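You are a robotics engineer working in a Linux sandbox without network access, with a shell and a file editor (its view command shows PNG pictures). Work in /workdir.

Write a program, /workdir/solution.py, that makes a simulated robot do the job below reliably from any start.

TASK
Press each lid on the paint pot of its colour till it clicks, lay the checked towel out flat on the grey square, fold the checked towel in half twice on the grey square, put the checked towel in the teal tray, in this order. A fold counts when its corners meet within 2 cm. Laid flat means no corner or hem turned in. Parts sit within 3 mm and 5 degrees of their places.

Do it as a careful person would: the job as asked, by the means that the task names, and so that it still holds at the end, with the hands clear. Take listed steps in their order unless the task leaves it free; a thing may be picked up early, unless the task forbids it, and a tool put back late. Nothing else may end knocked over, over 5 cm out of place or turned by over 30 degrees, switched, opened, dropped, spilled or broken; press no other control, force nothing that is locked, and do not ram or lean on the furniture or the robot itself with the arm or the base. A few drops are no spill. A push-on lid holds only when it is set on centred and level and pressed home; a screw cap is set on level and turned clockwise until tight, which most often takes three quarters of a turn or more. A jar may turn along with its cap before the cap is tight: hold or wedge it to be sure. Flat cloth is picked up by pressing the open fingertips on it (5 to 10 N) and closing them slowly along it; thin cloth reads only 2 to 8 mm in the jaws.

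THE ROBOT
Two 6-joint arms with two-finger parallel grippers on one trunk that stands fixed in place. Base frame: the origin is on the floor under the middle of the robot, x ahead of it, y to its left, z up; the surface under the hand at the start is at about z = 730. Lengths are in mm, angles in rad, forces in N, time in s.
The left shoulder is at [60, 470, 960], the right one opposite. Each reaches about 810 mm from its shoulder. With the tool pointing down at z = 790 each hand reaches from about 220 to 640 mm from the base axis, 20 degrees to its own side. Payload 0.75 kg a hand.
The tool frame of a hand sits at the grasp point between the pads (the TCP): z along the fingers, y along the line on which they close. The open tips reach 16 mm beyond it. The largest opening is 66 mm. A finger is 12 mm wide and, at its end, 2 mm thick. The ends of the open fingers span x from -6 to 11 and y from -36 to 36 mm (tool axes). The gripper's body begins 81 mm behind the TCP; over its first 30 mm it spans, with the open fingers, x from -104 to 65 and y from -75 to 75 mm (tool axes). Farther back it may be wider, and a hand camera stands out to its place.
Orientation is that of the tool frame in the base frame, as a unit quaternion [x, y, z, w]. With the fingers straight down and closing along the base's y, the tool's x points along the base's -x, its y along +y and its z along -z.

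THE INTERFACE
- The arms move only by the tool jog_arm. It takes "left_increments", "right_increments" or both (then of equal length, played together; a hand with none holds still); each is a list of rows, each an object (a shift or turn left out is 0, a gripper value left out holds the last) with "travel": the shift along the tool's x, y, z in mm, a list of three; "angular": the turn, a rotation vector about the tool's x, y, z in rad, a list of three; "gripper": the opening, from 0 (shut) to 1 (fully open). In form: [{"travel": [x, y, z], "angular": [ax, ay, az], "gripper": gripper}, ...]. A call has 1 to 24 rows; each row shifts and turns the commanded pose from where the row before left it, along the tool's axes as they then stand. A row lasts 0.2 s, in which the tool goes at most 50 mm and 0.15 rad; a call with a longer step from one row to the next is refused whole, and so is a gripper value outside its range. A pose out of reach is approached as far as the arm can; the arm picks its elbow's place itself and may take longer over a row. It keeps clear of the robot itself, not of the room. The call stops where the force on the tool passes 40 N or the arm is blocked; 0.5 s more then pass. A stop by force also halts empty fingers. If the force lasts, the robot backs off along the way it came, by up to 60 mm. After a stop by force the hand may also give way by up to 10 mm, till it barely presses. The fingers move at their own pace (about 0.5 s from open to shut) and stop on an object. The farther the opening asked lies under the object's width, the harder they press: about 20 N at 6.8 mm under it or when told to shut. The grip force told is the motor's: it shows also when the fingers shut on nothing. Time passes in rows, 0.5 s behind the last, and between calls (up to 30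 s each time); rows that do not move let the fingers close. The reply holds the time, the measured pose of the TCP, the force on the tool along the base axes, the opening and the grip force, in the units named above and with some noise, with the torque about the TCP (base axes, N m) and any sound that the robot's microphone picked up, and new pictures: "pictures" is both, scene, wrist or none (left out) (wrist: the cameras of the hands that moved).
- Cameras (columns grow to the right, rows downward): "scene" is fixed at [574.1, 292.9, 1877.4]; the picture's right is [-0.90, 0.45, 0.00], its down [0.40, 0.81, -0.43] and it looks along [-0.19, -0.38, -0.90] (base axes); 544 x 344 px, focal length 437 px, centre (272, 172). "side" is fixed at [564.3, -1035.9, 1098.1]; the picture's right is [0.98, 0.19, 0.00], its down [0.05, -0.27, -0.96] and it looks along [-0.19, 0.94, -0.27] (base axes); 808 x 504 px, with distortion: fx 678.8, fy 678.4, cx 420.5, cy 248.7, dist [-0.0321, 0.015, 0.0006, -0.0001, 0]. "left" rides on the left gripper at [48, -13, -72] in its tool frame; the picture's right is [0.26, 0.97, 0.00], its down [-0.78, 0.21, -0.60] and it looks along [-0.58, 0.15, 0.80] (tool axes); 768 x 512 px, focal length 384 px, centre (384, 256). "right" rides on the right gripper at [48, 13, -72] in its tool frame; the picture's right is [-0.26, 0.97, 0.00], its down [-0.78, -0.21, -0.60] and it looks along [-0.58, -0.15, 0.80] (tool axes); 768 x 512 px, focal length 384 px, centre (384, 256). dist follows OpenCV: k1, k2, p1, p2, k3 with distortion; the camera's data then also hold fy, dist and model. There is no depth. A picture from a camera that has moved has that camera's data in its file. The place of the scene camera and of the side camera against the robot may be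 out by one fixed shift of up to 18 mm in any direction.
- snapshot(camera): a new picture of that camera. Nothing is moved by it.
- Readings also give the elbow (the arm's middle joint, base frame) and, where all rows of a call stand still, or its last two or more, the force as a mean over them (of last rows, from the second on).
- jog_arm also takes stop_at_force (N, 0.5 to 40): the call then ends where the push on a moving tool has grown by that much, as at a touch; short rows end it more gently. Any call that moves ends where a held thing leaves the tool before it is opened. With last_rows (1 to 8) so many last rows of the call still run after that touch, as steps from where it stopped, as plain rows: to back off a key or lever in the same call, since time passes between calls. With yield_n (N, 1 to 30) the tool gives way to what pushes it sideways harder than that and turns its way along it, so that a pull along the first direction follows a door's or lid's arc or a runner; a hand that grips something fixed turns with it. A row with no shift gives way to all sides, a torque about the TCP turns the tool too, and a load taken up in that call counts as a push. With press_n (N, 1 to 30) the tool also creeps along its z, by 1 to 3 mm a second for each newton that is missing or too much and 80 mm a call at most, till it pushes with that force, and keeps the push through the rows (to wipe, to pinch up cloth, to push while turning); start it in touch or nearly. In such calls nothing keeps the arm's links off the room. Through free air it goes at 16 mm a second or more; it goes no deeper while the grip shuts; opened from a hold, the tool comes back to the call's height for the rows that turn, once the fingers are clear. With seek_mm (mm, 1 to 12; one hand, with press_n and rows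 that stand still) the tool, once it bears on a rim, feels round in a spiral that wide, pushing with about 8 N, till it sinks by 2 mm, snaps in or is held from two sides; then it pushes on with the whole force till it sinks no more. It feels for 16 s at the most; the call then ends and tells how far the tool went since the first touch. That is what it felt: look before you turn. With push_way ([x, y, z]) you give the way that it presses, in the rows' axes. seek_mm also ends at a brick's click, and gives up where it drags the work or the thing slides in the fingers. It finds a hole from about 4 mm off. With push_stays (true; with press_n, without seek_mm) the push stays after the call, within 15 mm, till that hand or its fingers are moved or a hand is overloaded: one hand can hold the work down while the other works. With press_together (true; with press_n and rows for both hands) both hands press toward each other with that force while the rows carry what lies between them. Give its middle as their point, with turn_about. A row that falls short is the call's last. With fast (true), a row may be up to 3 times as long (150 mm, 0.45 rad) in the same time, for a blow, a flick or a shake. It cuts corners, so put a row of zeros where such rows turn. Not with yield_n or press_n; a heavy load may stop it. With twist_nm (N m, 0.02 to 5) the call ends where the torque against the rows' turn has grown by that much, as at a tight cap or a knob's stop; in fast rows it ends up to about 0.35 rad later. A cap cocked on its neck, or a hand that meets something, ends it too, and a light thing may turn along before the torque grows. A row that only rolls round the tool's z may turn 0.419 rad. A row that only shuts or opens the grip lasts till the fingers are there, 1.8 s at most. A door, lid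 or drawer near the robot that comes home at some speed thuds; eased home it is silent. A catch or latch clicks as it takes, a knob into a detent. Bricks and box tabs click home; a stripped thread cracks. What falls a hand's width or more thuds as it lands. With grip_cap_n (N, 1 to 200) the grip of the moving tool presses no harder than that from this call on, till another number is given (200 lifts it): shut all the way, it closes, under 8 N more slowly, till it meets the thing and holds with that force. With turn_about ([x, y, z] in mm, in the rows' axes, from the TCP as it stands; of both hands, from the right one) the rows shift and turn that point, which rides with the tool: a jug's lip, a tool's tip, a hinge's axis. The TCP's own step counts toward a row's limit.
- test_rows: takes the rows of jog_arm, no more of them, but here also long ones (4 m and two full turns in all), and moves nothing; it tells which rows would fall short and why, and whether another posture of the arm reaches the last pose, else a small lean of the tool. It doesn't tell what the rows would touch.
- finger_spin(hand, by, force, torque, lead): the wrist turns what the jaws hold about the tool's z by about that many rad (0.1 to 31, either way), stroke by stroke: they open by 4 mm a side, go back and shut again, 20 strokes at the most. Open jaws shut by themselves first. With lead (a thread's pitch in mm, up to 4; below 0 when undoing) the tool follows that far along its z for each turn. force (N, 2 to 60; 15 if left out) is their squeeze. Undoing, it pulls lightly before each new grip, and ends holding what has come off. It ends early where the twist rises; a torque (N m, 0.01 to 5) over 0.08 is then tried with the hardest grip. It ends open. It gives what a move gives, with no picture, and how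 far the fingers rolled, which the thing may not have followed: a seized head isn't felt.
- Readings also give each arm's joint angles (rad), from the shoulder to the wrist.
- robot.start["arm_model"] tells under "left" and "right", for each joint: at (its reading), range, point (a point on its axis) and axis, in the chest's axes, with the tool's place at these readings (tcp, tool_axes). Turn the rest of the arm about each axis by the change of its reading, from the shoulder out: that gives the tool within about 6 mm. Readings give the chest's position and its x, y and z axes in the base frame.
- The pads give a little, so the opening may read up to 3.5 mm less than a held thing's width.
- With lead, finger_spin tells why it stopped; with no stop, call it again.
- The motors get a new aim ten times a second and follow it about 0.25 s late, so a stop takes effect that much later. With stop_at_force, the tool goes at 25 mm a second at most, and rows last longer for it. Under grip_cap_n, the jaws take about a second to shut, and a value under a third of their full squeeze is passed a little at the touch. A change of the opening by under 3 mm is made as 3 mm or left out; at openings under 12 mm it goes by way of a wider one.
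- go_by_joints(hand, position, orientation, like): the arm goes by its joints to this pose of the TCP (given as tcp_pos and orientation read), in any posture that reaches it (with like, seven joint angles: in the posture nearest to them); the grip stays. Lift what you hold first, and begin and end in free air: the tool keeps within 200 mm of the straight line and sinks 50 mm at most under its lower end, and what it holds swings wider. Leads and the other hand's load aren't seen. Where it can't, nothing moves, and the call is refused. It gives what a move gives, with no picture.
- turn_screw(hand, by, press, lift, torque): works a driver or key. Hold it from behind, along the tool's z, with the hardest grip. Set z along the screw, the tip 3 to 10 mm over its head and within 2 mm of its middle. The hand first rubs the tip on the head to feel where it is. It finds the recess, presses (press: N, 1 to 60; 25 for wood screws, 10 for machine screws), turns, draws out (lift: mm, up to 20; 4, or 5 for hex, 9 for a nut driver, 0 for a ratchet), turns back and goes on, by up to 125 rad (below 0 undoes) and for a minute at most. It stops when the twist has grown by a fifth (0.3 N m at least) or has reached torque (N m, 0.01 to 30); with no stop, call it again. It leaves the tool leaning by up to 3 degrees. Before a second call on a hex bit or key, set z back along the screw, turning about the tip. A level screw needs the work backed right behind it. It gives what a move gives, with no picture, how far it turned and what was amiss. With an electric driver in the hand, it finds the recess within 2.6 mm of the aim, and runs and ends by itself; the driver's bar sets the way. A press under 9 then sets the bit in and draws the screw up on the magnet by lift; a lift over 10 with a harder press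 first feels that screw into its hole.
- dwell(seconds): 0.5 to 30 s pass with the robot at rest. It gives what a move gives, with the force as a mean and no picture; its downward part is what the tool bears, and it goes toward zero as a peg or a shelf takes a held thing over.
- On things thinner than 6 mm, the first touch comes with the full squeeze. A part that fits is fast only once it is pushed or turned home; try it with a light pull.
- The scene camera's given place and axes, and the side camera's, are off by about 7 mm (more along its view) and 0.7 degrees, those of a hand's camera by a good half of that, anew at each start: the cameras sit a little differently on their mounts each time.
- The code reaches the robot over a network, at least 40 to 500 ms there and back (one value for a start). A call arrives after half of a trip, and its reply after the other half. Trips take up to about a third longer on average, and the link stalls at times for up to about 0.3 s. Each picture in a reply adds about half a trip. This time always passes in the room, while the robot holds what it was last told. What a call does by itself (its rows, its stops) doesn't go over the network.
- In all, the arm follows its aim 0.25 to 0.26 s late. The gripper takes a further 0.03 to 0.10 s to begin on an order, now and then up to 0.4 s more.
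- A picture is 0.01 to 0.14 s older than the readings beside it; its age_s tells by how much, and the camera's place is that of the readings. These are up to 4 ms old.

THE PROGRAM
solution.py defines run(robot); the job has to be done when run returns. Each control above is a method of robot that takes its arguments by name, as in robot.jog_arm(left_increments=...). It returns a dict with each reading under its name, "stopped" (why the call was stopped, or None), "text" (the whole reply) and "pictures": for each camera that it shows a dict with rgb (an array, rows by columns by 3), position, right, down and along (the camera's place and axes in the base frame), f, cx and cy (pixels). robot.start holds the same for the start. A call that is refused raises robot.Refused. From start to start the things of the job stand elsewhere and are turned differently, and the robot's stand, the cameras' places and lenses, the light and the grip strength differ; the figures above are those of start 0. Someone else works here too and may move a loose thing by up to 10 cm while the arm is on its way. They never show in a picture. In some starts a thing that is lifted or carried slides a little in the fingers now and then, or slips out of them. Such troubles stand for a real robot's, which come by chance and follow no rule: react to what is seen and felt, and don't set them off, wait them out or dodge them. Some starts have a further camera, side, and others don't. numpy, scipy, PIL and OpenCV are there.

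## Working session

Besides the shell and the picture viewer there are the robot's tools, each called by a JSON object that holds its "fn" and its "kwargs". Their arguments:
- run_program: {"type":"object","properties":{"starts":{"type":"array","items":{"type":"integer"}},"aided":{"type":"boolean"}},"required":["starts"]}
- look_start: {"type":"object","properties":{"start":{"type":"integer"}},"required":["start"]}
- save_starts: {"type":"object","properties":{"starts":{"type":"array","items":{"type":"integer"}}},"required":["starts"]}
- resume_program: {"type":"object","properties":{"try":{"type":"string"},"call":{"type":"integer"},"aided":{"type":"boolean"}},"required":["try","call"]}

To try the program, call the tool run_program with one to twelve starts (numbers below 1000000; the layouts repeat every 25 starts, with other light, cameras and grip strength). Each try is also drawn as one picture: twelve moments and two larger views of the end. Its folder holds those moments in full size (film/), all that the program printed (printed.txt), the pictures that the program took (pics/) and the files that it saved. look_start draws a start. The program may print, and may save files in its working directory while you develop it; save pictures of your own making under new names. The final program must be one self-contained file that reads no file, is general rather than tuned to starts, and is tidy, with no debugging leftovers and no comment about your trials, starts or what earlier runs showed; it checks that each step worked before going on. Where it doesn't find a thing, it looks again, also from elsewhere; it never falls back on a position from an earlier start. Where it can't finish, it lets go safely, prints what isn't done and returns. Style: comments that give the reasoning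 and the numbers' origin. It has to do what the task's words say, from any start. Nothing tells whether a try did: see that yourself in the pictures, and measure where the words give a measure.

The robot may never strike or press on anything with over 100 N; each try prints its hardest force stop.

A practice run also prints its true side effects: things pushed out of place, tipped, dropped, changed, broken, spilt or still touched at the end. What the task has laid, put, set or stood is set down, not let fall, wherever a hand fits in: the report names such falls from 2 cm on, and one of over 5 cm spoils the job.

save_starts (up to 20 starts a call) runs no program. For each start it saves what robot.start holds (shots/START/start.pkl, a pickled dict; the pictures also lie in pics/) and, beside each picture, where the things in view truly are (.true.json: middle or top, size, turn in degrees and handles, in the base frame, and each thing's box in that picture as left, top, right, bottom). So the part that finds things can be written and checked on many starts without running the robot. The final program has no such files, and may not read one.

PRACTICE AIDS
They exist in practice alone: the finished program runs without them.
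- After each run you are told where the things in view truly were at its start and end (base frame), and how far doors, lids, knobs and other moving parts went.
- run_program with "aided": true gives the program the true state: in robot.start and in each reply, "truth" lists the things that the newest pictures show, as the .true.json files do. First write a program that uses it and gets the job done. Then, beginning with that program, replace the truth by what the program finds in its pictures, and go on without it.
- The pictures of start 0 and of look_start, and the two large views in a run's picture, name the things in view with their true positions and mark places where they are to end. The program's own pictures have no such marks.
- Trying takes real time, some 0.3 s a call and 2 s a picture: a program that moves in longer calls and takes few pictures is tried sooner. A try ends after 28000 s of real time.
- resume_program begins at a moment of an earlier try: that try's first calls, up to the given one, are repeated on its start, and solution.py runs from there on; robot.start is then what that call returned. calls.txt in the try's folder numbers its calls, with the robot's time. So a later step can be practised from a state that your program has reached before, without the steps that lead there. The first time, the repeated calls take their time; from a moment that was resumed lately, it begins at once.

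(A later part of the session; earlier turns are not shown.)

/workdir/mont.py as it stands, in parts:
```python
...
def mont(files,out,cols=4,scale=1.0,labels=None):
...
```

```bash
cd /workdir && cat runs/081_start116/log.txt | cut -c1-220 | tail -70; ls runs/081_start116/pics | head -80
```

```text
#81 run/fold_lengthwise/grip l t=537/1247 [295.  284.7 740.1] roll 0.6 lean 1 F [1 0 2] w 14.4 0.1 
#81 run/fold_lengthwise/grip r t=537/1247 [294.9 -29.2 742.4] roll -0.6 lean 1 F [1 1 0] w 14.4 0.0 
#82 run/fold_lengthwise r t=539/1255 [272.4 -29.7 757.1] roll -0.4 lean 0 F [ 2  4 -3] w 14.4 0.1 
#82 run/fold_lengthwise l t=539/1255 [273.6 284.1 755.8] roll 0.7 lean 1 F [ 2 -2 -2] w 14.2 0.1 
#83 run/fold_lengthwise/grip r t=540/1258 [271.1 -29.4 757.7] roll -0.6 lean 1 F [ 2  4 -1] w 44.2 0.2 
#83 run/fold_lengthwise/grip l t=540/1258 [273.9 284.1 756.1] roll 0.7 lean 1 F [0 1 1] w 44.2 0.0 
#84 run/fold_lengthwise/withdraw r t=542/1261 [270.3 -29.9 825.2] roll -0.5 lean 1 F [-1  0 -2] w 44.2 0.1 
#84 run/fold_lengthwise/withdraw l t=542/1261 [272.7 283.9 825.4] roll 0.5 lean 1 F [ 0  1 -2] w 44.2 0.1 
#85 TOWEL step1 [[173, 16, 5], [167, 18, 1], [167, 414, 1], [171, 407, 1]] 0.5 748.0 edges [  7.5 396.    8.1 391. ]
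PAIRS step1 [7, 8, 391, 396, 398, 389]
#86 find/park/travel r t=545/1267 [ 307.3 -414.5  980.4] roll 1.2 lean 1 F [ 1  0 -4] w 66.0 0.1 
#87 outline/view_of/travel l t=549/1271 [ 321.1  144.4 1092.9] roll 0.6 lean 1 F [-3  4 -2] w 66.0 0.1 
#88 outline/view_of/look l t=550/1274 [ 321.6  143.9 1093.3] roll 0.6 lean 1 F [-3  4 -3] w 66.0 0.0 
#89 outline/view_of/travel l t=552/1276 [ 194.8   60.6 1093.9] roll -4.0 lean 5 F [ 2 -6  3] w 66.0 0.1 
#90 outline/view_of/look l t=552/1279 [ 194.1   60.8 1093.3] roll -3.9 lean 5 F [ 2 -6  2] w 66.0 0.0 
OUTLINE 90 52391 [([174, 12], 1), ([176, 413], 5), ([42, 24], 8), ([43, 406], 8)]
SHAPE [137.5 395. ] off [-15.7  -4.1   7.6  -4.5] dent 17.2 wave 11.2 area 0.96 [41.1 13.1] [187.9 415. ]
#91 touch/hover/travel l t=556/1285 [352.  301.8 777.6] roll -6.1 lean 6 F [ 2 -1  3] w 53.0 0.0 
#92 fold_across/pinch_edge/touch l t=558/1289 [353.3 308.1 745.1] roll -5.1 lean 5 F [ 1 -1  2] w 53.0 0.0 
#93 fold_across/pinch_edge/touch l t=559/1292 [352.7 308.2 736.3] roll -4.9 lean 5 F [0 1 3] w 53.0 0.0 
#94 pinch_edge/touch/press l t=561/1297 [353.1 308.4 734.2] roll -5.0 lean 5 F [-5  5 20] w 53.4 1.5 
#95 fold_across/pinch_edge/look l t=562/1303 [353.  308.4 734.3] roll -5.0 lean 5 F [-4  4 20] w 53.4 1.2 
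#96 fold_across/pinch_edge/press l t=564/1314 [350.8 305.3 733.8] roll -4.9 lean 5 F [-6  8 18] w 43.6 2.0 
#97 fold_across/pinch_edge/look l t=565/1319 [350.9 305.2 733.9] roll -4.9 lean 5 F [-9  8 17] w 43.8 2.7 
#98 fold_across/pinch_edge/press l t=566/1327 [349.8 299.1 734.3] roll -4.8 lean 5 F [-2  2  2] w 31.6 0.1 
#99 fold_across/pinch_edge/look l t=568/1335 [349.9 297.9 733.1] roll -4.8 lean 5 F [-2  2  7] w 31.0 0.5 STOP  the held thing left the tool; the commanded
#100 fold_across/pinch_edge/press l t=569/1343 [349.9 292.8 732.9] roll -5.2 lean 5 F [-4  3  4] w 18.0 0.2 
#101 fold_across/pinch_edge/look l t=570/1350 [350.4 292.5 732.7] roll -5.1 lean 5 F [-5  4 13] w 18.4 0.5 
#102 fold_across/pinch_edge/press l t=572/1364 [352.3 285.1 733.2] roll -5.2 lean 5 F [-4  6 12] w 3.2 17.9 
#103 fold_across/pinch_edge/look l t=573/1372 [352.4 284.8 733.2] roll -5.2 lean 5 F [-4  5 12] w 3.2 17.8 
#104 fold_across/pinch_edge/caught l t=575/1379 [348.  286.6 738.7] roll -4.2 lean 4 F [-1  1 -3] w 3.2 17.2 
PINCH left [110.1 372.9] twist 90 3.2 17.2
#105 fold_across/pinch_edge/look l t=576/1384 [348.3 286.3 739.2] roll -4.3 lean 4 F [ 0  0 -4] w 3.2 17.9 
#106 TOWEL bit [[173, 16, 5], [167, 18, 1], [152, 400, 17], [155, 399, 19]] 0.47 779.0 edges [  7.5 382.6   3.7 383.7]
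#107 fold_across/carry/shift l t=578/1396 [347.1 241.3 808.8] roll -0.2 lean 0 F [-1  0 -3] w 3.2 17.6 
#108 fold_across/carry/shift l t=580/1409 [346.1 132.9 869.1] roll 0.7 lean 1 F [-3  4  0] w 3.2 17.7 
#109 fold_across/carry/shift l t=582/1420 [346.1  40.2 818.8] roll 0.1 lean 0 F [-3  5  0] w 3.2 17.1 
#110 fold_across/carry/shift l t=584/1432 [345.8 -21.2 751.1] roll 0.3 lean 0 F [-4  7  2] w 3.2 16.8 
#111 fold_across/let_go/grip l t=586/1441 [346.4 -21.4 750.7] roll 0.4 lean 0 F [-1  2  0] w 30.2 0.1 
#112 fold_across/let_go/withdraw l t=587/1450 [344.7 -21.7 819.4] roll 0.4 lean 0 F [ 0  1 -2] w 30.2 0.1 
#113 TOWEL hooked [[174, 17, 4], [170, 19, 1], [171, 39, 20], [168, 20, 16]] 0.26 755.0 edges [ 5.4 27.6 19.6 13.7]
#114 touch/hover/travel l t=589/1453 [346.2   9.9 780.7] roll -6.1 lean 6 F [ 1 -1  0] w 0.0 16.5 
#115 fold_across/unhook/touch l t=591/1456 [346.3  10.3 751.7] roll -6.1 lean 6 F [ 1 -2  2] w 0.0 17.0 
#116 fold_across/unhook/touch l t=592/1459 [345.   10.8 738.8] roll -5.9 lean 6 F [-3  4  2] w 0.0 17.2 
#117 unhook/touch/press l t=594/1467 [346.4   8.4 733.1] roll -6.5 lean 6 F [-3  6 11] w 0.0 16.8 
#118 fold_across/unhook/press l t=596/1481 [350.6 -24.3 736.9] roll -7.1 lean 7 F [-2  8 10] w 66.0 0.1 
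#119 fold_across/unhook/withdraw l t=597/1491 [345.5 -22.8 795.5] roll -5.9 lean 6 F [ 0  0 -2] w 66.0 0.0 
#120 outline/view_of/travel l t=600/1494 [ 281.7   69.9 1095.6] roll -4.4 lean 5 F [ 0  0 -2] w 66.0 0.0 
#121 outline/view_of/look l t=601/1497 [ 281.3   70.1 1097.5] roll -4.5 lean 6 F [ 2 -2  0] w 66.0 0.1 
#122 outline/view_of/travel l t=603/1500 [ 161.4   25.  1088.3] roll -9.2 lean 10 F [ 2 -6  3] w 66.0 0.1 
#123 outline/view_of/look l t=604/1502 [ 160.    24.8 1087.3] roll -9.1 lean 10 F [ 1 -6  2] w 66.0 0.0 
OUTLINE 123 28264 [([41, 22], 9), ([177, 18], 8), ([186, 210], 9), ([49, 214], 9)]
SHAPE [137.5 197.5] off [0.1 2.8 1.1 2.9] dent 5.7 wave 2.0 area 1.04 [39.5 17.5] [189.5 217. ]
#124 TOWEL step2 [[179, 18, 3], [175, 19, 1], [176, 34, 18], [173, 21, 15]] 0.26 750.0 edges [ 4.6 22.7 13.7 13.7]
PAIRS step2 [4, 13, 13, 22, 22, 14]
#125 touch/hover/travel l t=608/1510 [389.  -31.9 771. ] roll 1.8 lean 15 F [-5  8  1] w 62.0 0.0 
#126 fix/draw_on/touch l t=610/1512 [390.1 -33.7 754. ] roll 0.9 lean 16 F [-1  0  2] w 62.0 0.1 
#127 fix/draw_on/touch l t=611/1515 [389.8 -33.9 740.5] roll 1.0 lean 16 F [0 0 1] w 62.0 0.1 
#128 draw_on/touch/press l t=612/1521 [390.7 -34.3 734.4] roll 0.8 lean 16 F [-3  4  8] w 62.2 1.1 
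#129 fix/draw_on/look l t=613/1525 [390.8 -34.4 734.4] roll 0.8 lean 16 F [-3  5 10] w 62.2 0.8 
#130 fix/draw_on/press l t=615/1533 [395.2 -41.9 734.5] roll 0.4 lean 17 F [-5 11  9] w 44.8 1.2 
#131 fix/draw_on/look l t=616/1538 [395.2 -42.  734.5] roll 0.4 lean 17 F [-4  9 10] w 44.8 1.4 
#132 fix/draw_on/withdraw l t=618/1546 [392.5 -41.9 798.1] roll -0.0 lean 17 F [-1  0 -3] w 44.4 0.1 
#133 TOWEL step2 [[181, 4, 2], [179, 6, 1], [180, 13, 18], [179, 4, 12]] 0.27 749.0 edges [ 3.  18.4 10.9 10.2]
PAIRS step2 [3, 10, 10, 18, 18, 11]
#134 outline/view_of/travel l t=621/1550 [ 283.2   72.7 1093.9] roll -4.8 lean 6 F [ 0  0 -2] w 66.0 0.0 
#135 outline/view_of/look l t=622/1552 [ 282.7   73.2 1094.5] roll -4.7 lean 6 F [ 0  0 -1] w 66.0 0.1 
#136 outline/view_of/travel l t=624/1555 [ 165.1    9.3 1087.6] roll -9.2 lean 10 F [ 1 -6  4] w 66.0 0.1 
#137 outline/view_of/look l t=625/1557 [ 164.2    9.7 1087. ] roll -9.2 lean 10 F [ 1 -6  4] w 66.0 0.0 
OUTLINE 137 28345 [([186, 7], 2), ([48, 3], 8), ([193, 195], 9), ([56, 200], 9)]
258_left.json
258_left.png
259_scene.json
259_scene.png
260_scene.json
260_scene.png
262_left.json
262_left.png
264_left.json
264_left.png
266_left.json
266_left.png
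268_left.json
268_left.png
270_left.json
270_left.png
271_scene.json
271_scene.png
276_left.json
276_left.png
279_left.json
279_left.png
280_scene.json
280_scene.png
282_scene.json
282_scene.png
283_left.json
283_left.png
287_scene.json
287_scene.png
288_left.json
288_left.png
290_left.json
290_left.png
291_scene.json
291_scene.png
296_left.json
296_left.png
299_left.json
299_left.png
300_scene.json
300_scene.png
303_scene.json
303_scene.png
304_left.json
304_left.png
309_scene.json
309_scene.png
310_left.json
310_left.png
312_left.json
312_left.png
314_left.json
314_left.png
316_left.json
316_left.png
318_left.json
318_left.png
319_scene.json
319_scene.png
321_left.json
321_left.png
326_scene.json
326_scene.png
329_right.json
329_right.png
334_scene.json
334_scene.png
337_scene.json
337_scene.png
345_scene.json
345_scene.png
348_left.json
348_left.png
350_left.json
350_left.png
355_left.json
355_left.png
357_left.json
357_left.png
```

```bash
cd /workdir && cat src/f_clothsee.py src/f_clothsee2.py; cat dev/devlog.py
```

```text
# ---------------------------------------------------------------- seeing the towel

TOWEL = vec(275.0, 395.0)
CLOTH_Z = TABLE + 2  # the top of one layer
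CELL = 1.5  # of the towel's map


def stripes_in(rgb, white):
    """The towel's red checks: more red than green, but as much blue as green, unlike wood or paint."""
    red, green, blue = np.moveaxis(np.log((rgb + 2) / white), -1, 0)
    return (red - green > 0.1) & (abs(green - blue) < 0.3 * (red - green) + 0.06) & (red > -1.5)


def disc(radius):
    size = 2 * int(round(radius / CELL)) + 1
    return cv2.getStructuringElement(cv2.MORPH_ELLIPSE, (size, size))


def morph(mask, operation, radius):
    return cv2.morphologyEx(mask.astype(np.uint8), operation, disc(radius)) > 0


def line_through(points):
    """The line that fits points best, as its normal and its offset."""
    line = cv2.fitLine(points.astype(np.float32), cv2.DIST_L1, 0, 0.01, 0.01).ravel()
    return across(line[:2]), across(line[:2]) @ line[2:]


def crossing(*lines):
    return np.linalg.lstsq(*zip(*lines))[0]


class Tip(namedtuple("Tip", "point inward angle")):
    """A convex corner of the outline, which may well be just a fold."""

    @property
    def error(self):
        """A rank below that of any corner that the stripes prove; the squarer, the better."""
        return 8 + abs(self.angle - 80) / 15


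class Outline:
    """The towel's outline on the counter: what is cloth in all the views that show it."""

    def __init__(self, views, corner, tray):
        self.low, high = corner + (-70, -470), corner + SQUARE + (15, 15)
        self.cells = View.cells(self.low, high, CELL, CLOTH_Z)
        place = self.cells[..., :2] - corner
        self.dark = np.all((place > 5) & (place < SQUARE - 5), 2) | (tray.outside(self.cells) < -10)  # the ground
        self.seen, self.stripes, bare = (np.zeros(self.dark.shape, bool) for _ in range(3))
        self.redness = np.zeros(self.dark.shape)
        for view in views:
            view.classes = view.classes or self.classify(view)
            cloth, stripes, seen, redness = view.classes
            self.redness = np.where(self.seen, self.redness, redness)
            self.seen |= seen
            self.stripes |= stripes
            bare |= seen & ~cloth
        labels, count = ndimage.label(morph(self.seen & ~bare, cv2.MORPH_OPEN, 3))
        red = np.bincount(labels[self.stripes], minlength=count + 2)[1:]
        self.found = red.max() * CELL ** 2 > 300
        self.mask = ndimage.binary_fill_holes(labels == 1 + red.argmax()) & self.found
        self.area = self.mask.sum() * CELL ** 2
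        self.points = self.cells[self.mask][:, :2]
        self.edge = self.trace_edge() if self.found else np.zeros((0, 2))

    def classify(self, view):
        """Which cells a view shows as cloth, as stripe, and at all.

        The towel's white is warmer than the square's grey by 0.2 in log(red / blue), in shadow too,
        and than the tray by more. From the white counter it hardly differs: there the stripes must tell.
        """
        rgb = view.sample(cv2.GaussianBlur(view.rgb.astype(np.float32), (0, 0), 0.7), self.cells) + 2
        rays = self.cells - view.position
        seen = (view.sample(view.free, self.cells) > 0.99) & (-rays[..., 2] > 0.5 * np.linalg.norm(rays, axis=2))
        stripes = morph(stripes_in(rgb, view.white) & seen, cv2.MORPH_OPEN, 1.5)
        checks = morph(stripes, cv2.MORPH_CLOSE, 24)
        between = checks & ~morph(stripes, cv2.MORPH_DILATE, 3) & seen
        if between.sum() < 30:
            return stripes, stripes, seen, 0.0
        warmth, level = np.log(rgb[..., 0] / rgb[..., 2]), rgb[..., 0]
        warm = (warmth > np.median(warmth[between]) - 0.1) & (level > 0.3 * np.median(level[between]))
        near = morph(checks, cv2.MORPH_DILATE, 45)
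        redness = np.log(rgb[..., 0] / rgb[..., 1])
        redness = (redness - np.median(redness[between])) * (stripes_in(rgb, view.white) | self.dark)
        return np.where(self.dark, warm & near, morph(checks, cv2.MORPH_DILATE, 5)) & seen, stripes, seen, redness

    def trace_edge(self):
        """The outline as points 1 mm apart, anticlockwise."""
        contours, _ = cv2.findContours(self.mask.astype(np.uint8), cv2.RETR_EXTERNAL, cv2.CHAIN_APPROX_NONE)
        edge = self.low + CELL * max(contours, key=len)[:, 0, ::-1]
        edge = ndimage.gaussian_filter1d(edge, 1.5, axis=0, mode="wrap")
        length = np.r_[0, np.cumsum(np.linalg.norm(np.diff(edge, axis=0), axis=1))]
        edge = np.column_stack([np.interp(np.arange(0, length[-1]), length, edge[:, k]) for k in (0, 1)])
        return edge if cv2.contourArea(edge.astype(np.float32), True) > 0 else edge[::-1]

    def value(self, image, points):
        index = np.round((np.asarray(points)[..., :2] - self.low) / CELL).astype(int)
        index = np.clip(index, 0, np.array(image.shape) - 1)
        return image[index[..., 0], index[..., 1]]

    def covers(self, points):
        return self.value(self.mask, points)

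    @cached_property
    def checks(self):
        return Checks(self)

    def beyond(self, ignore):
        """A point just past the longest stretch where the towel runs out of the views, or None.

        Stretches near the points to ignore are left out.
        """
        unseen = morph(~self.seen, cv2.MORPH_OPEN, 3)
        border = self.mask & morph(unseen, cv2.MORPH_DILATE, 7)
        for point in ignore:
            border &= np.linalg.norm(self.cells[..., :2] - point[:2], axis=2) > 150
        labels, count = ndimage.label(border)
        if not count:
            return None
        longest = labels == 1 + np.bincount(labels.ravel())[1:].argmax()
        return self.cells[morph(longest, cv2.MORPH_DILATE, 90) & unseen][:, :2].mean(0)

    def tips(self, span=35):
        """The outline's convex corners, where they are in full view."""
        if len(self.edge) < 4 * span:
            return []
        back, ahead = (np.roll(self.edge, k, 0) - self.edge for k in (span, -span))
        first = np.degrees(np.arctan2(ahead[:, 1], ahead[:, 0]))
        angle = (np.degrees(np.arctan2(back[:, 1], back[:, 0])) - first) % 360
        sharpest = (angle == ndimage.minimum_filter1d(angle, span, mode="wrap")) & (angle < 140)
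        clear = morph(self.seen, cv2.MORPH_ERODE, 6)
        return [Tip(self.edge[k], heading(first[k] + angle[k] / 2), angle[k])
                for k in np.flatnonzero(sharpest) if self.value(clear, self.edge[k])]

    def handles(self):
        """The true corners, and the tips that are not among them."""
        corners = self.checks.corners
        return corners + [tip for tip in self.tips() if all(norm(tip.point - corner.point) > 25 for corner in corners)]

    def quadrangle(self):
        """Four lines fitted to the outline: their corners, and how far the outline strays from corners and lines.

        The corners run anticlockwise and begin with a long side.
        """
        corners = cv2.boxPoints(cv2.minAreaRect(self.edge.astype(np.float32))).astype(float)
        if cv2.contourArea(corners.astype(np.float32), True) < 0:
            corners = corners[::-1]
        if norm(corners[1] - corners[0]) < norm(corners[2] - corners[1]):
            corners = np.roll(corners, 1, 0)
        sides = np.roll(corners, -1, 0) - corners
        nearest = np.argmin([(self.edge - c) @ across(unit(side)) for c, side in zip(corners, sides)], 0)
        lines, wave = [], 0.0
        for k, (corner, side) in enumerate(zip(corners, sides)):
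            share = (self.edge - corner) @ side / (side @ side)
            points = self.edge[(nearest == k) & (abs(share - 0.5) < 0.5 - 25 / norm(side))]
            if len(points) < 10:
                return corners, np.inf, np.inf
            lines.append(line_through(points))
            wave = max(wave, abs(points @ lines[-1][0] - lines[-1][1]).max())
        corners = np.array([crossing(lines[k - 1], lines[k]) for k in range(4)])
        return corners, max(self.dent(corner) for corner in corners), wave

    def dent(self, corner):
        return np.linalg.norm(self.edge - corner, axis=1).min()

    def bent_corners(self):
        """Of a towel that is spread out: where a corner should be by the hems next to it, the way inward, and its dent.

        A flat corner falls short of that place by under 10 mm, one that is turned in by 13 or more.
        """
        corners, bent = self.quadrangle()[0], []
        for k, corner in enumerate(corners):
            ways = [unit(corners[other] - corner) for other in (k - 1, k - 3)]
            hems = [self.edge[(abs((self.edge - corner) @ way - 85) < 40) & (abs((self.edge - corner) @ across(way)) < 30)]
                    for way in ways]
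            point = crossing(*map(line_through, hems)) if min(map(len, hems)) > 10 else corner
            if self.dent(point) > 11:
                bent.append((point, unit(sum(ways)), self.dent(point)))
        return bent
# ---------------------------------------------------------------- reading the towel's checks

PITCH = 39.5
# How far the stripes run on past their last crossing, at the one end or the other. At the short hems this
# differs from the long ones: so the stripes tell a corner from a fold, and a corner's two hems apart.
AT_SHORT_HEM, AT_LONG_HEM = vec(7.2, 34), vec(14.7, 24.5)


class Corner(namedtuple("Corner", "point along side hem error")):
    """A true corner of the towel, with the directions of its long and its short hem.

    hem holds a point for each stripe as far as the long hem lies open; error is by how much the margins are off.
    """

    @property
    def inward(self):
        return unit(self.along + self.side)


class Checks:
    """The crossings of the stripes in a map of the towel, and what they tell of its top layer."""

    def __init__(self, outline):
        self.outline = outline
        # log(red / green) is 0 for the white, 0.16 for a stripe and 0.9 for a crossing, in sun and shadow alike.
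        redness = ndimage.gaussian_filter(outline.redness * morph(outline.mask, cv2.MORPH_DILATE, 4), 0.7)
        self.stripes = redness > 0.08
        labels, count = ndimage.label(redness > 0.45)
        large = 1 + np.flatnonzero(np.bincount(labels.ravel(), minlength=count + 1)[1:] * CELL ** 2 > 20)
        self.points = outline.low + CELL * np.reshape(ndimage.center_of_mass(redness, labels, large), (-1, 2))
        self.links = [[other for other in self.points if self.linked(point, other)] for point in self.points]

    def linked(self, first, second):
        """Whether a stripe, straight or a little bowed, joins two crossings."""
        step, share = second - first, np.linspace(0.15, 0.85, 15)[:, None]
        return 22 < norm(step) < 48 and any(
            self.outline.value(self.stripes, first + share * (step + bow * (1 - share) * across(step))).all()
            for bow in (0, -0.3, 0.3))

    def nearest(self, point):
        return np.linalg.norm(self.points - point, axis=1).argmin()

    def row(self, point, way):
        """The crossings from point on along one stripe."""
        row = [point]
        while len(row) < 10:
            ahead = [other for other in self.links[self.nearest(row[-1])] if unit(other - row[-1]) @ way > 0.93]
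            if not ahead:
                break
            way = unit(ahead[0] - row[-1])
            row.append(ahead[0])
        return np.array(row)

    def margin(self, point, way):
        """How far the stripe runs on from a crossing; very far if its end is hidden."""
        path = point + np.outer(np.arange(0, 46, 0.5), way)
        band = self.outline.value(self.stripes, path[:, None] + np.outer((-2, 0, 2), across(way))).any(1)
        end = np.r_[band, False].argmin() / 2
        return end if self.outline.value(self.outline.seen, point + (end + 4) * way) else 99.0

    def hem(self, point, along, side):
        """The ends of the stripes along a long hem, as far as these go on ending alike."""
        row = self.row(point, along)
        ways = [-side] + [across(unit(step)) * np.sign(along @ across(side)) for step in np.diff(row, axis=0)]
        margins = np.array([self.margin(*pair) for pair in zip(row, ways)])
        count = 1 + np.flatnonzero(abs(margins - margins[0]) < 7).max()
        return (row + margins[0] * np.array(ways))[:count]

    @cached_property
    def corners(self):
        """The true corners that lie open on the counter, the surest first."""
        found = []
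        for point, links in zip(self.points, self.links):
            for first, second in permutations(links, 2):
                along, side = unit(first - point), unit(second - point)
                if abs(along @ side) > 0.35:
                    continue
                short, long = (vec(self.margin(point, -way), self.margin(other, -way))
                               for way, other in ((along, second), (side, first)))
                error = sum(abs(margins[:, None] - true).mean(0).min()
                            for margins, true in ((short, AT_SHORT_HEM), (long, AT_LONG_HEM)))
                tip = point - short.mean() * along - long.mean() * side
                outside = [tip + length * a - 12 * b for a, b in permutations((along, side)) for length in (0, 15, 30)]
                if error < 7 and not self.outline.covers(outside).any():
                    found.append(Corner(tip, along, side, self.hem(point, along, side), error))
        found.sort(key=lambda corner: corner.error - 9 * (len(corner.hem) > 7))  # a short hem has only 7 stripes
        return [corner for k, corner in enumerate(found)
                if all(norm(corner.point - other.point) > 25 for other in found[:k])]

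    def on_top(self, corner):
        """Whether a corner's long hem is seen to run on over other cloth."""
        return self.outline.covers(corner.hem - 14 * corner.side).any()

    def whole_hems(self):
        """The long hems that lie open from corner to corner, each as its right and its left end."""
        hems = []
        for corner in self.corners:
            if len(corner.hem) >= 9:
                way = unit(corner.hem[-1] - corner.hem[-3])
                end = corner.hem[-1] + way * (TOWEL[1] - norm(corner.hem[0] - corner.point) - PITCH * (len(corner.hem) - 1))
                ends = [other for other in self.corners + [tip for tip in self.outline.tips() if tip.angle > 55]
                        if norm(other.point - end) < 22]
                if ends and all(norm(corner.point - other.point) > 25 for hem in hems for other in hem):
                    hems.append(sorted((corner, ends[0]), key=lambda tip: tip.point[1]))
        return hems

    def diagonals(self):
        """If all four corners show: the shorter and the longer diagonal, each as its right and its left end."""
        ends = self.corners + [end for hem in self.whole_hems() for end in hem if not isinstance(end, Corner)]
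        if len(ends) != 4:
            return []
        middle = np.mean([end.point for end in ends], 0)
        ends.sort(key=lambda end: bearing(end.point - middle))
        return sorted((sorted(ends[k::2], key=lambda end: end.point[1]) for k in (0, 1)),
                      key=lambda pair: norm(pair[1].point - pair[0].point))

    def phase(self, middle, side):
        """How far the flat towel's middle stripe lies to that side of its long middle line, which passes middle."""
        votes = 0.0
        for point in self.points[abs((self.points - middle) @ side) < PITCH / 2]:
            ahead, behind = (self.margin(self.row(point, way)[-1], way) for way in (side, -side))
            votes += (behind - ahead) * (max(ahead, behind) < 32)
        return np.sign(votes) * np.ptp(AT_LONG_HEM) / 2

    def off_middle(self, point, side, phase):
        """How far the flat towel at point is to that side of its middle line, if that is within half a pitch."""
        aside, along = np.array([side, across(side)]) @ (self.points - point).T
        offs = wrap(phase - aside, PITCH)[(abs(along) < 45) & (abs(aside) < 100)]
        return np.median(offs) if len(offs) else 0.0
import pickle, time, sys
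np.set_printoptions(precision=1,suppress=True,linewidth=220)
_f=open('log.txt','w'); LOG=[]; _N=[0]; _T=[time.time()]
def say(*a): print(*a,file=_f,flush=True)
def trace(rig,rows,reply,options):
    _N[0]+=1; fr=sys._getframe(2); names=[]
    while fr and len(names)<3:
        if fr.f_code.co_name not in('jog','move','<module>'): names.append(fr.f_code.co_name)
        if fr.f_code.co_name=='run': break
        fr=fr.f_back
    for arm in rows:
        tip,R=arm.pose()
        say('#%d'%_N[0],'/'.join(names[::-1]),arm.name[0],'t=%.0f/%.0f'%(reply['time_s'],time.time()-_T[0]),tip,'roll %.1f lean %.0f'%(np.degrees(np.arcsin(R[2,1])),np.degrees(np.arccos(min(1,-R[2,2])))),'F',arm.force.round().astype(int),'w',arm.width,arm.squeeze,('STOP '+reply['stopped'].split(':',1)[-1][:44] if reply['stopped'] else ''),*[l[:170] for l in reply['text'].split('\n') if ('sound' in l or 'short' in l or 'click' in l or 'heard' in l)])
    if reply.get('truth'): rig.truth={t['name']:t for t in reply['truth']} if not hasattr(rig,'truth') else {**rig.truth,**{t['name']:t for t in reply['truth']}}
_view=Arm.view; _V=[0]
def view(self,picture,other):
    v=_view(self,picture,other); _V[0]+=1
    with open('v%03d_%s.pkl'%(_N[0],self.name),'wb') as f:
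        pickle.dump(dict(jpg=None,position=v.position,axes=v.axes,tip=v.tip,hand_axes=v.hand_axes,width=self.width,reading=v.reading,read_position=picture['position'],free=np.packbits(v.free),corner=_RIG[0].corner,truth=getattr(_RIG[0],'truth',None),png=cv2.imencode('.png',v.rgb[...,::-1])[1]),f)
    return v
Arm.view=view
_RIG=[None]; _init=Rig.__init__; _ov=Rig.overview
def init(self,robot):
    _init(self,robot); _RIG[0]=self
    if robot.start.get('truth'): self.truth={t['name']:t for t in robot.start['truth']}
Rig.__init__=init
def truth_towel(rig,note=''):
    if not hasattr(rig,'truth'): return
    r=rig.robot.snapshot(camera='scene'); _N[0]+=1
    rig.truth={**getattr(rig,'truth',{}),**{t['name']:t for t in r['truth']}}; t=rig.truth['checked towel']
    C=np.array(t['own_corners'])+at(rig.corner+SQUARE/2-rig.truth['grey square']['top'][:2],0); say('#%d'%_N[0],'TOWEL',note,(C-at(rig.corner,730)).astype(int).tolist(),t['lies_open'],t['top_z'],'edges',np.linalg.norm(C-np.roll(C,-1,0),axis=1))
    if note[:4]=='step' and note!='step0': say('PAIRS',note,[int(norm(C[a]-C[b])) for a,b in((0,1),(3,2),(0,3),(1,2),(0,2),(1,3))])
    return C
def save_state(rig):
    say('STATE',_N[0],repr(dict(corner=rig.corner.round(2).tolist(),scene=rig.scene_corner.tolist(),left=rig.left.error.round(5).tolist(),right=rig.right.error.round(5).tolist())))
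def load_state(rig,s):
    rig.corner=np.array(s['corner']);rig.scene_corner=np.array(s.get('scene',s['corner']));rig.left.error=np.array(s['left']);rig.right.error=np.array(s['right'])
def show_outline(o,views,crop=True,name=''):
    img=np.zeros(o.mask.shape+(3,),np.float32); best=np.zeros(o.mask.shape)
    for v in views:
        seen=v.sample(v.free,o.cells)>0.99; q=seen/np.linalg.norm(o.cells-v.position,axis=2)
        m=q>best; img[m]=v.sample(v.rgb,o.cells)[m]; best=np.maximum(best,q)
    img=cv2.resize(img[...,::-1].astype(np.uint8),None,fx=2,fy=2)
    px=lambda p:tuple(((np.asarray(p)[:2]-o.low)/CELL*2+0.5)[::-1].astype(int).tolist())
    for p in o.edge[::3]: cv2.circle(img,px(p),0,(0,255,0),-1)
    for t in o.tips(): cv2.line(img,px(t.point),px(t.point+30*t.inward),(255,100,0),2)
    if o.found:
        for c in o.checks.corners:
            cv2.polylines(img,[np.array([px(p) for p in [c.point,*c.hem]])],False,(0,200,0),3); cv2.circle(img,px(c.point),7,(255,0,0),-1); cv2.putText(img,'%.0f'%c.error,px(c.point+35*c.inward),0,0.9,(255,0,0),2)
        for a,b in o.checks.whole_hems(): cv2.line(img,px(a.point+20*a.inward),px(b.point+20*b.inward),(255,0,255),2)
    if crop and o.found:
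        a=px(o.points.min(0)-30);b=px(o.points.max(0)+30); img=img[max(0,a[1]):b[1],max(0,a[0]):b[0]]
    img=img.copy(); cv2.putText(img,name,(3,18),0,0.7,(0,255,255),2)
    return img
def debug(o,views):
    cv2.imwrite('o%03d.png'%_N[0],show_outline(o,views))
    say('OUTLINE',_N[0],int(o.area),[((t[0]-_RIG[0].corner).astype(int).tolist(),int(t.error)) for t in (o.handles() if o.found else [])])

def debug_view(tw,arm): tw.rig.look(arm)
```

```bash
cd /workdir && grep -v '^#[0-9]* [a-z]' runs/081_start116/log.txt | cut -c1-220 | head -50; ls runs/081_start116/pics | grep png | tail -42 | tr '\n' ' '; tail -5 runs/081_start116/calls.txt; cat mont.py; python3 -c "
from mont import mont
import glob
f=sorted(glob.glob('runs/081_start116/pics/*_left.png'))
print(f)
"
```

```text
STATE 0 {'corner': [237.91, -86.31], 'scene': [236.0, -86.0], 'left': [-0.00694, -0.00019, -0.00647, 0.03649, -0.02797, -0.01803, -0.0003, 0.00487, 0.001, 1.0898, -5.14179, -3.58683, 2.29531, 2.58483, 0.76287], 'right': 
TRAY [ 390. -176.] 90.0
OUTLINE 8 106926 [([297, 396], 1), ([6, 26], 2), ([277, 0], 2), ([28, 406], 3)]
OUTLINE 10 51993 [([6, 29], 1), ([275, 3], 4)]
#11 TOWEL  [[279, 3, 1], [8, 34, 16], [27, 407, 6], [293, 395, 1]] 0.98 746.0 edges [272.2 373.6 265.3 392.2]
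CORNER [-2.4 24.3]
PINCH left [-1.1 31.2] twist -89 1.2 0.0
#20 TOWEL bit [[279, 3, 1], [8, 34, 16], [27, 407, 6], [293, 395, 1]] 0.98 746.0 edges [272.2 373.6 265.3 392.2]
#22 TOWEL swung [[279, 3, 1], [8, 34, 16], [27, 407, 6], [293, 395, 1]] 0.98 746.0 edges [272.2 373.6 265.3 392.2]
#27 TOWEL released [[279, 3, 1], [8, 34, 16], [27, 407, 6], [293, 395, 1]] 0.98 746.0 edges [272.2 373.6 265.3 392.2]
OUTLINE 30 51588 [([7, 29], 2), ([276, 3], 4)]
#31 TOWEL  [[279, 3, 1], [8, 34, 16], [27, 407, 6], [293, 395, 1]] 0.98 746.0 edges [272.2 373.6 265.3 392.2]
CORNER [-2.4 24.3]
PINCH left [-2.4 31.1] twist -89 8.0 0.1
#40 TOWEL bit [[279, 3, 1], [8, 34, 16], [27, 407, 6], [293, 395, 1]] 0.98 746.0 edges [272.2 373.6 265.3 392.2]
#43 TOWEL swung [[279, 3, 1], [8, 34, 16], [27, 407, 6], [293, 395, 1]] 0.98 746.0 edges [272.2 373.6 265.3 392.2]
#49 TOWEL released [[279, 3, 1], [8, 34, 16], [27, 407, 6], [293, 395, 1]] 0.98 746.0 edges [272.2 373.6 265.3 392.2]
OUTLINE 58 106935 [([297, 396], 1), ([278, 0], 1), ([6, 27], 2), ([28, 406], 3)]
SHAPE [275. 395.] off [-15.4  -0.5  -5.6   3.3] dent 15.3 wave 10.5 area 0.98 [3.8 1. ] [301.9 409. ]
BENT []
#59 TOWEL flat [[279, 3, 1], [8, 34, 16], [27, 407, 6], [293, 395, 1]] 0.98 746.0 edges [272.2 373.6 265.3 392.2]
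HALFWAY 4.9
MIDDLE left first -5.9 tip -0.4
#66 TOWEL pinched [[281, 7, 1], [8, 33, 16], [51, 418, 6], [273, 399, 1]] 0.94 748.0 edges [273.7 387.5 221.9 392.1]
PINCH left [161.8 364.6] twist 0 2.2 17.3
MIDDLE right first 2.8 tip -3.1
#74 TOWEL pinched [[262, 5, 1], [34, 28, 16], [53, 417, 2], [274, 399, 1]] 0.87 764.0 edges [228.7 389.7 220.7 394.2]
PINCH right [147.8  50.6] twist 0 2.2 16.6
#77 TOWEL hanging [[146, 8, 23], [127, 20, 26], [157, 402, 16], [167, 398, 20]] 0.14 889.0 edges [ 22.7 383.3  11.5 390.6]
#85 TOWEL step1 [[173, 16, 5], [167, 18, 1], [167, 414, 1], [171, 407, 1]] 0.5 748.0 edges [  7.5 396.    8.1 391. ]
PAIRS step1 [7, 8, 391, 396, 398, 389]
OUTLINE 90 52391 [([174, 12], 1), ([176, 413], 5), ([42, 24], 8), ([43, 406], 8)]
SHAPE [137.5 395. ] off [-15.7  -4.1   7.6  -4.5] dent 17.2 wave 11.2 area 0.96 [41.1 13.1] [187.9 415. ]
PINCH left [110.1 372.9] twist 90 3.2 17.2
#106 TOWEL bit [[173, 16, 5], [167, 18, 1], [152, 400, 17], [155, 399, 19]] 0.47 779.0 edges [  7.5 382.6   3.7 383.7]
#113 TOWEL hooked [[174, 17, 4], [170, 19, 1], [171, 39, 20], [168, 20, 16]] 0.26 755.0 edges [ 5.4 27.6 19.6 13.7]
OUTLINE 123 28264 [([41, 22], 9), ([177, 18], 8), ([186, 210], 9), ([49, 214], 9)]
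SHAPE [137.5 197.5] off [0.1 2.8 1.1 2.9] dent 5.7 wave 2.0 area 1.04 [39.5 17.5] [189.5 217. ]
#124 TOWEL step2 [[179, 18, 3], [175, 19, 1], [176, 34, 18], [173, 21, 15]] 0.26 750.0 edges [ 4.6 22.7 13.7 13.7]
PAIRS step2 [4, 13, 13, 22, 22, 14]
#133 TOWEL step2 [[181, 4, 2], [179, 6, 1], [180, 13, 18], [179, 4, 12]] 0.27 749.0 edges [ 3.  18.4 10.9 10.2]
PAIRS step2 [3, 10, 10, 18, 18, 11]
OUTLINE 137 28345 [([186, 7], 2), ([48, 3], 8), ([193, 195], 9), ([56, 200], 9)]
282_scene.png 283_left.png 287_scene.png 288_left.png 290_left.png 291_scene.png 296_left.png 299_left.png 300_scene.png 303_scene.png 304_left.png 309_scene.png 310_left.png 312_left.png 314_left.png 316_left.png 318_left.png 319_scene.png 321_left.png 326_scene.png 329_right.png 334_scene.png 337_scene.png 345_scene.png 348_left.png 350_left.png 355_left.png 357_left.png 359_left.png 361_left.png 364_left.png 366_left.png 367_scene.png 374_scene.png 382_left.png 384_left.png 385_scene.png 390_left.png 392_left.png 394_scene.png 396_left.png 398_left.png 351 618.1 s snapshot
352 620.8 s jog_arm
353 621.7 s jog_arm
354 623.8 s jog_arm
355 624.7 s jog_arm
import sys,cv2,numpy as np
def mont(files,out,cols=4,scale=1.0,labels=None):
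    ims=[cv2.imread(f) if isinstance(f,str) else f for f in files]
    ims=[cv2.resize(i,None,fx=scale,fy=scale,interpolation=cv2.INTER_AREA) for i in ims]
    mh=int(np.percentile([i.shape[0] for i in ims],80)*1.15); mw=int(np.percentile([i.shape[1] for i in ims],80)*1.15)
    ims=[cv2.resize(i,None,fx=(f:=min(1,mh/i.shape[0],mw/i.shape[1])),fy=f,interpolation=cv2.INTER_AREA).copy() for i in ims]
    rows=[]
    for k,i in enumerate(ims):
        lab=labels[k] if labels else (files[k][-22:] if isinstance(files[k],str) else str(k))
        cv2.putText(i,lab,(3,14),0,0.45,(0,0,0),3); cv2.putText(i,lab,(3,14),0,0.45,(0,255,255),1)
    for k in range(0,len(ims),cols):
        h=max(i.shape[0] for i in ims[k:k+cols]); rows.append(np.hstack([np.pad(i,((0,h-i.shape[0]+2),(0,4),(0,0))) for i in ims[k:k+cols]]))
    w=max(r.shape[1] for r in rows); M=np.vstack([np.pad(r,((0,0),(0,w-r.shape[1]),(0,0))) for r in rows])
    f=min(1,2400/max(M.shape)); cv2.imwrite(out,cv2.resize(M,None,fx=f,fy=f,interpolation=cv2.INTER_AREA))
if __name__=='__main__':
    mont(sys.argv[4:],sys.argv[1],int(sys.argv[2]),float(sys.argv[3]))
['runs/081_start116/pics/258_left.png', 'runs/081_start116/pics/262_left.png', 'runs/081_start116/pics/264_left.png', 'runs/081_start116/pics/266_left.png', 'runs/081_start116/pics/268_left.png', 'runs/081_start116/pics/270_left.png', 'runs/081_start116/pics/276_left.png', 'runs/081_start116/pics/279_left.png', 'runs/081_start116/pics/283_left.png', 'runs/081_start116/pics/288_left.png', 'runs/081_start116/pics/290_left.png', 'runs/081_start116/pics/296_left.png', 'runs/081_start116/pics/299_left.png', 'runs/081_start116/pics/304_left.png', 'runs/081_start116/pics/310_left.png', 'runs/081_start116/pics/312_left.png', 'runs/081_start116/pics/314_left.png', 'runs/081_start116/pics/316_left.png',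 'runs/081_start116/pics/318_left.png', 'runs/081_start116/pics/321_left.png', 'runs/081_start116/pics/348_left.png', 'runs/081_start116/pics/350_left.png', 'runs/081_start116/pics/355_left.png', 'runs/081_start116/pics/357_left.png', 'runs/081_start116/pics/359_left.png', 'runs/081_start116/pics/361_left.png', 'runs/081_start116/pics/364_left.png', 'runs/081_start116/pics/366_left.png', 'runs/081_start116/pics/382_left.png', 'runs/081_start116/pics/384_left.png', 'runs/081_start116/pics/390_left.png', 'runs/081_start116/pics/392_left.png', 'runs/081_start116/pics/396_left.png', 'runs/081_start116/pics/398_left.png']
```

```bash
cd /workdir && sed -n 10,52p runs/081_start116/log.txt | cut -c1-200; python3 -c "
from mont import mont
p='runs/081_start116/pics/%d_left.png'
mont([p%k for k in (270,276,279,290,296,299)],'tmp/m.png',3,0.7)
mont([p%k for k in (355,357,359,361,364,366,382,390,392)],'tmp/m2.png',3,0.7)
"
```

```text
#8 outline/view_of/look l t=420/934 [ 227.4  -11.1 1069.4] roll -18.4 lean 21 F [ 2 -7  2] w 66.0 0.0 
OUTLINE 8 106926 [([297, 396], 1), ([6, 26], 2), ([277, 0], 2), ([28, 406], 3)]
#9 outline/view_of/travel l t=423/938 [253.5 -40.9 865.9] roll -0.2 lean 0 F [ 2 -7 -1] w 66.0 0.2 
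#10 outline/view_of/look l t=424/940 [253.3 -40.7 865.2] roll -0.2 lean 0 F [ 2 -6  0] w 66.0 0.0 
OUTLINE 10 51993 [([6, 29], 1), ([275, 3], 4)]
#11 TOWEL  [[279, 3, 1], [8, 34, 16], [27, 407, 6], [293, 395, 1]] 0.98 746.0 edges [272.2 373.6 265.3 392.2]
CORNER [-2.4 24.3]
#12 touch/hover/travel l t=428/946 [237.9 -63.1 779.1] roll 2.0 lean 4 F [ 1 -2  0] w 33.0 0.0 
#13 run/uncrease/touch l t=430/949 [235.5 -58.1 752.3] roll 2.4 lean 5 F [-1  0  2] w 33.0 0.1  left hand out of reach, approached as far as the arm can: row 2 (row 2: the arm would meet the robot's b
#14 run/uncrease/touch l t=431/951 [235.8 -57.9 751.5] roll 2.2 lean 5 F [-1  0  1] w 33.0 0.0  left hand out of reach, approached as far as the arm can: row 1 (row 1: the arm would meet the robot's b
#15 uncrease/touch/press l t=432/952 [236.  -58.1 751.2] roll 2.3 lean 5 F [ 0 -1  2] w 33.0 0.0  left hand out of reach, approached as far as the arm can: row 1 (row 1: the arm would meet the robot's
#16 run/uncrease/look l t=433/954 [236.1 -57.7 750.9] roll 2.3 lean 5 F [-1  0  1] w 33.0 0.0 
#17 run/uncrease/press l t=434/956 [237.2 -57.1 749.3] roll 2.2 lean 5 F [0 0 2] w 28.0 0.0  left hand out of reach, approached as far as the arm can: row 1 (row 1: the arm would meet the robot's body
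#18 run/uncrease/caught l t=435/958 [236.8 -55.1 762.3] roll 2.4 lean 5 F [ 3 -8 -2] w 1.2 0.0 
PINCH left [-1.1 31.2] twist -89 1.2 0.0
#19 run/uncrease/look l t=436/960 [236.1 -54.1 762.5] roll 2.4 lean 5 F [  3 -10  -2] w 0.0 25.8 
#20 TOWEL bit [[279, 3, 1], [8, 34, 16], [27, 407, 6], [293, 395, 1]] 0.98 746.0 edges [272.2 373.6 265.3 392.2]
#21 run/uncrease l t=439/966 [317.7   6.5 801.3] roll 36.4 lean 37 F [-4  8  1] w 0.0 26.2 
#22 TOWEL swung [[279, 3, 1], [8, 34, 16], [27, 407, 6], [293, 395, 1]] 0.98 746.0 edges [272.2 373.6 265.3 392.2]
#23 run/uncrease/look l t=440/970 [318.3   6.4 801.8] roll 36.8 lean 37 F [-2  7  1] w 0.0 25.5 
#24 run/uncrease l t=443/973 [253.5 -45.9 746.9] roll 2.0 lean 5 F [-3  7  2] w 0.0 26.4 
#25 uncrease/let_go/grip l t=444/975 [253.5 -46.2 746.9] roll 2.0 lean 5 F [-1  1  0] w 30.0 0.0 
#26 uncrease/let_go/withdraw l t=446/977 [251.4 -46.  815.6] roll 2.1 lean 5 F [ 1 -1 -2] w 30.0 0.1 
#27 TOWEL released [[279, 3, 1], [8, 34, 16], [27, 407, 6], [293, 395, 1]] 0.98 746.0 edges [272.2 373.6 265.3 392.2]
#28 run/uncrease/look l t=448/980 [251.7 -46.3 816.9] roll 2.2 lean 5 F [ 1 -2 -2] w 30.0 0.1 
#29 outline/view_of/travel l t=450/983 [248.1 -41.7 864.9] roll -0.0 lean 0 F [ 3 -7 -1] w 66.0 0.0 
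#30 outline/view_of/look l t=451/985 [248.  -41.3 865.3] roll -0.0 lean 0 F [ 2 -8  0] w 66.0 0.1 
OUTLINE 30 51588 [([7, 29], 2), ([276, 3], 4)]
#31 TOWEL  [[279, 3, 1], [8, 34, 16], [27, 407, 6], [293, 395, 1]] 0.98 746.0 edges [272.2 373.6 265.3 392.2]
CORNER [-2.4 24.3]
#32 touch/hover/travel l t=455/991 [239.1 -63.3 782.3] roll 1.9 lean 4 F [ 2 -6  1] w 33.0 0.0 
#33 run/uncrease/touch l t=458/994 [237.1 -59.  751.5] roll 2.2 lean 5 F [ 1 -2  2] w 33.0 0.1  left hand out of reach, approached as far as the arm can: row 3 (row 3: the arm would meet the robot's b
#34 run/uncrease/touch l t=459/995 [237.  -58.8 751. ] roll 2.3 lean 5 F [ 1 -2  2] w 33.0 0.1  left hand out of reach, approached as far as the arm can: row 1 (row 1: the arm would meet the robot's b
#35 uncrease/touch/press l t=460/996 [236.7 -58.6 750.7] roll 2.3 lean 5 F [ 1 -2  1] w 33.0 0.1  left hand out of reach, approached as far as the arm can: row 1 (row 1: the arm would meet the robot's
#36 run/uncrease/look l t=460/998 [236.6 -58.5 750.3] roll 2.3 lean 5 F [ 0 -1  2] w 33.0 0.1 
#37 run/uncrease/press l t=462/999 [236.1 -58.4 749.9] roll 2.2 lean 5 F [ 0 -2  2] w 28.0 0.1  left hand out of reach, approached as far as the arm can: row 1 (row 1: the arm would meet the robot's b
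#38 run/uncrease/caught l t=463/1000 [235.5 -55.2 761.3] roll 2.2 lean 5 F [ 3 -9 -2] w 8.0 0.1 
PINCH left [-2.4 31.1] twist -89 8.0 0.1
#39 run/uncrease/look l t=464/1002 [235.4 -54.5 761.1] roll 2.3 lean 5 F [ 2 -8 -2] w 0.0 0.2 
#40 TOWEL bit [[279, 3, 1], [8, 34, 16], [27, 407, 6], [293, 395, 1]] 0.98 746.0 edges [272.2 373.6 265.3 392.2]
#41 run/uncrease l t=465/1005 [270.3 -34.2 775.7] roll 2.0 lean 4 F [ 3 -8 -3] w 0.0 0.2 
#42 run/uncrease l t=468/1006 [319.5  10.2 796.9] roll 54.5 lean 55 F [-1  4  0] w 0.0 0.1 
#43 TOWEL swung [[279, 3, 1], [8, 34, 16], [27, 407, 6], [293, 395, 1]] 0.98 746.0 edges [272.2 373.6 265.3 392.2]
```

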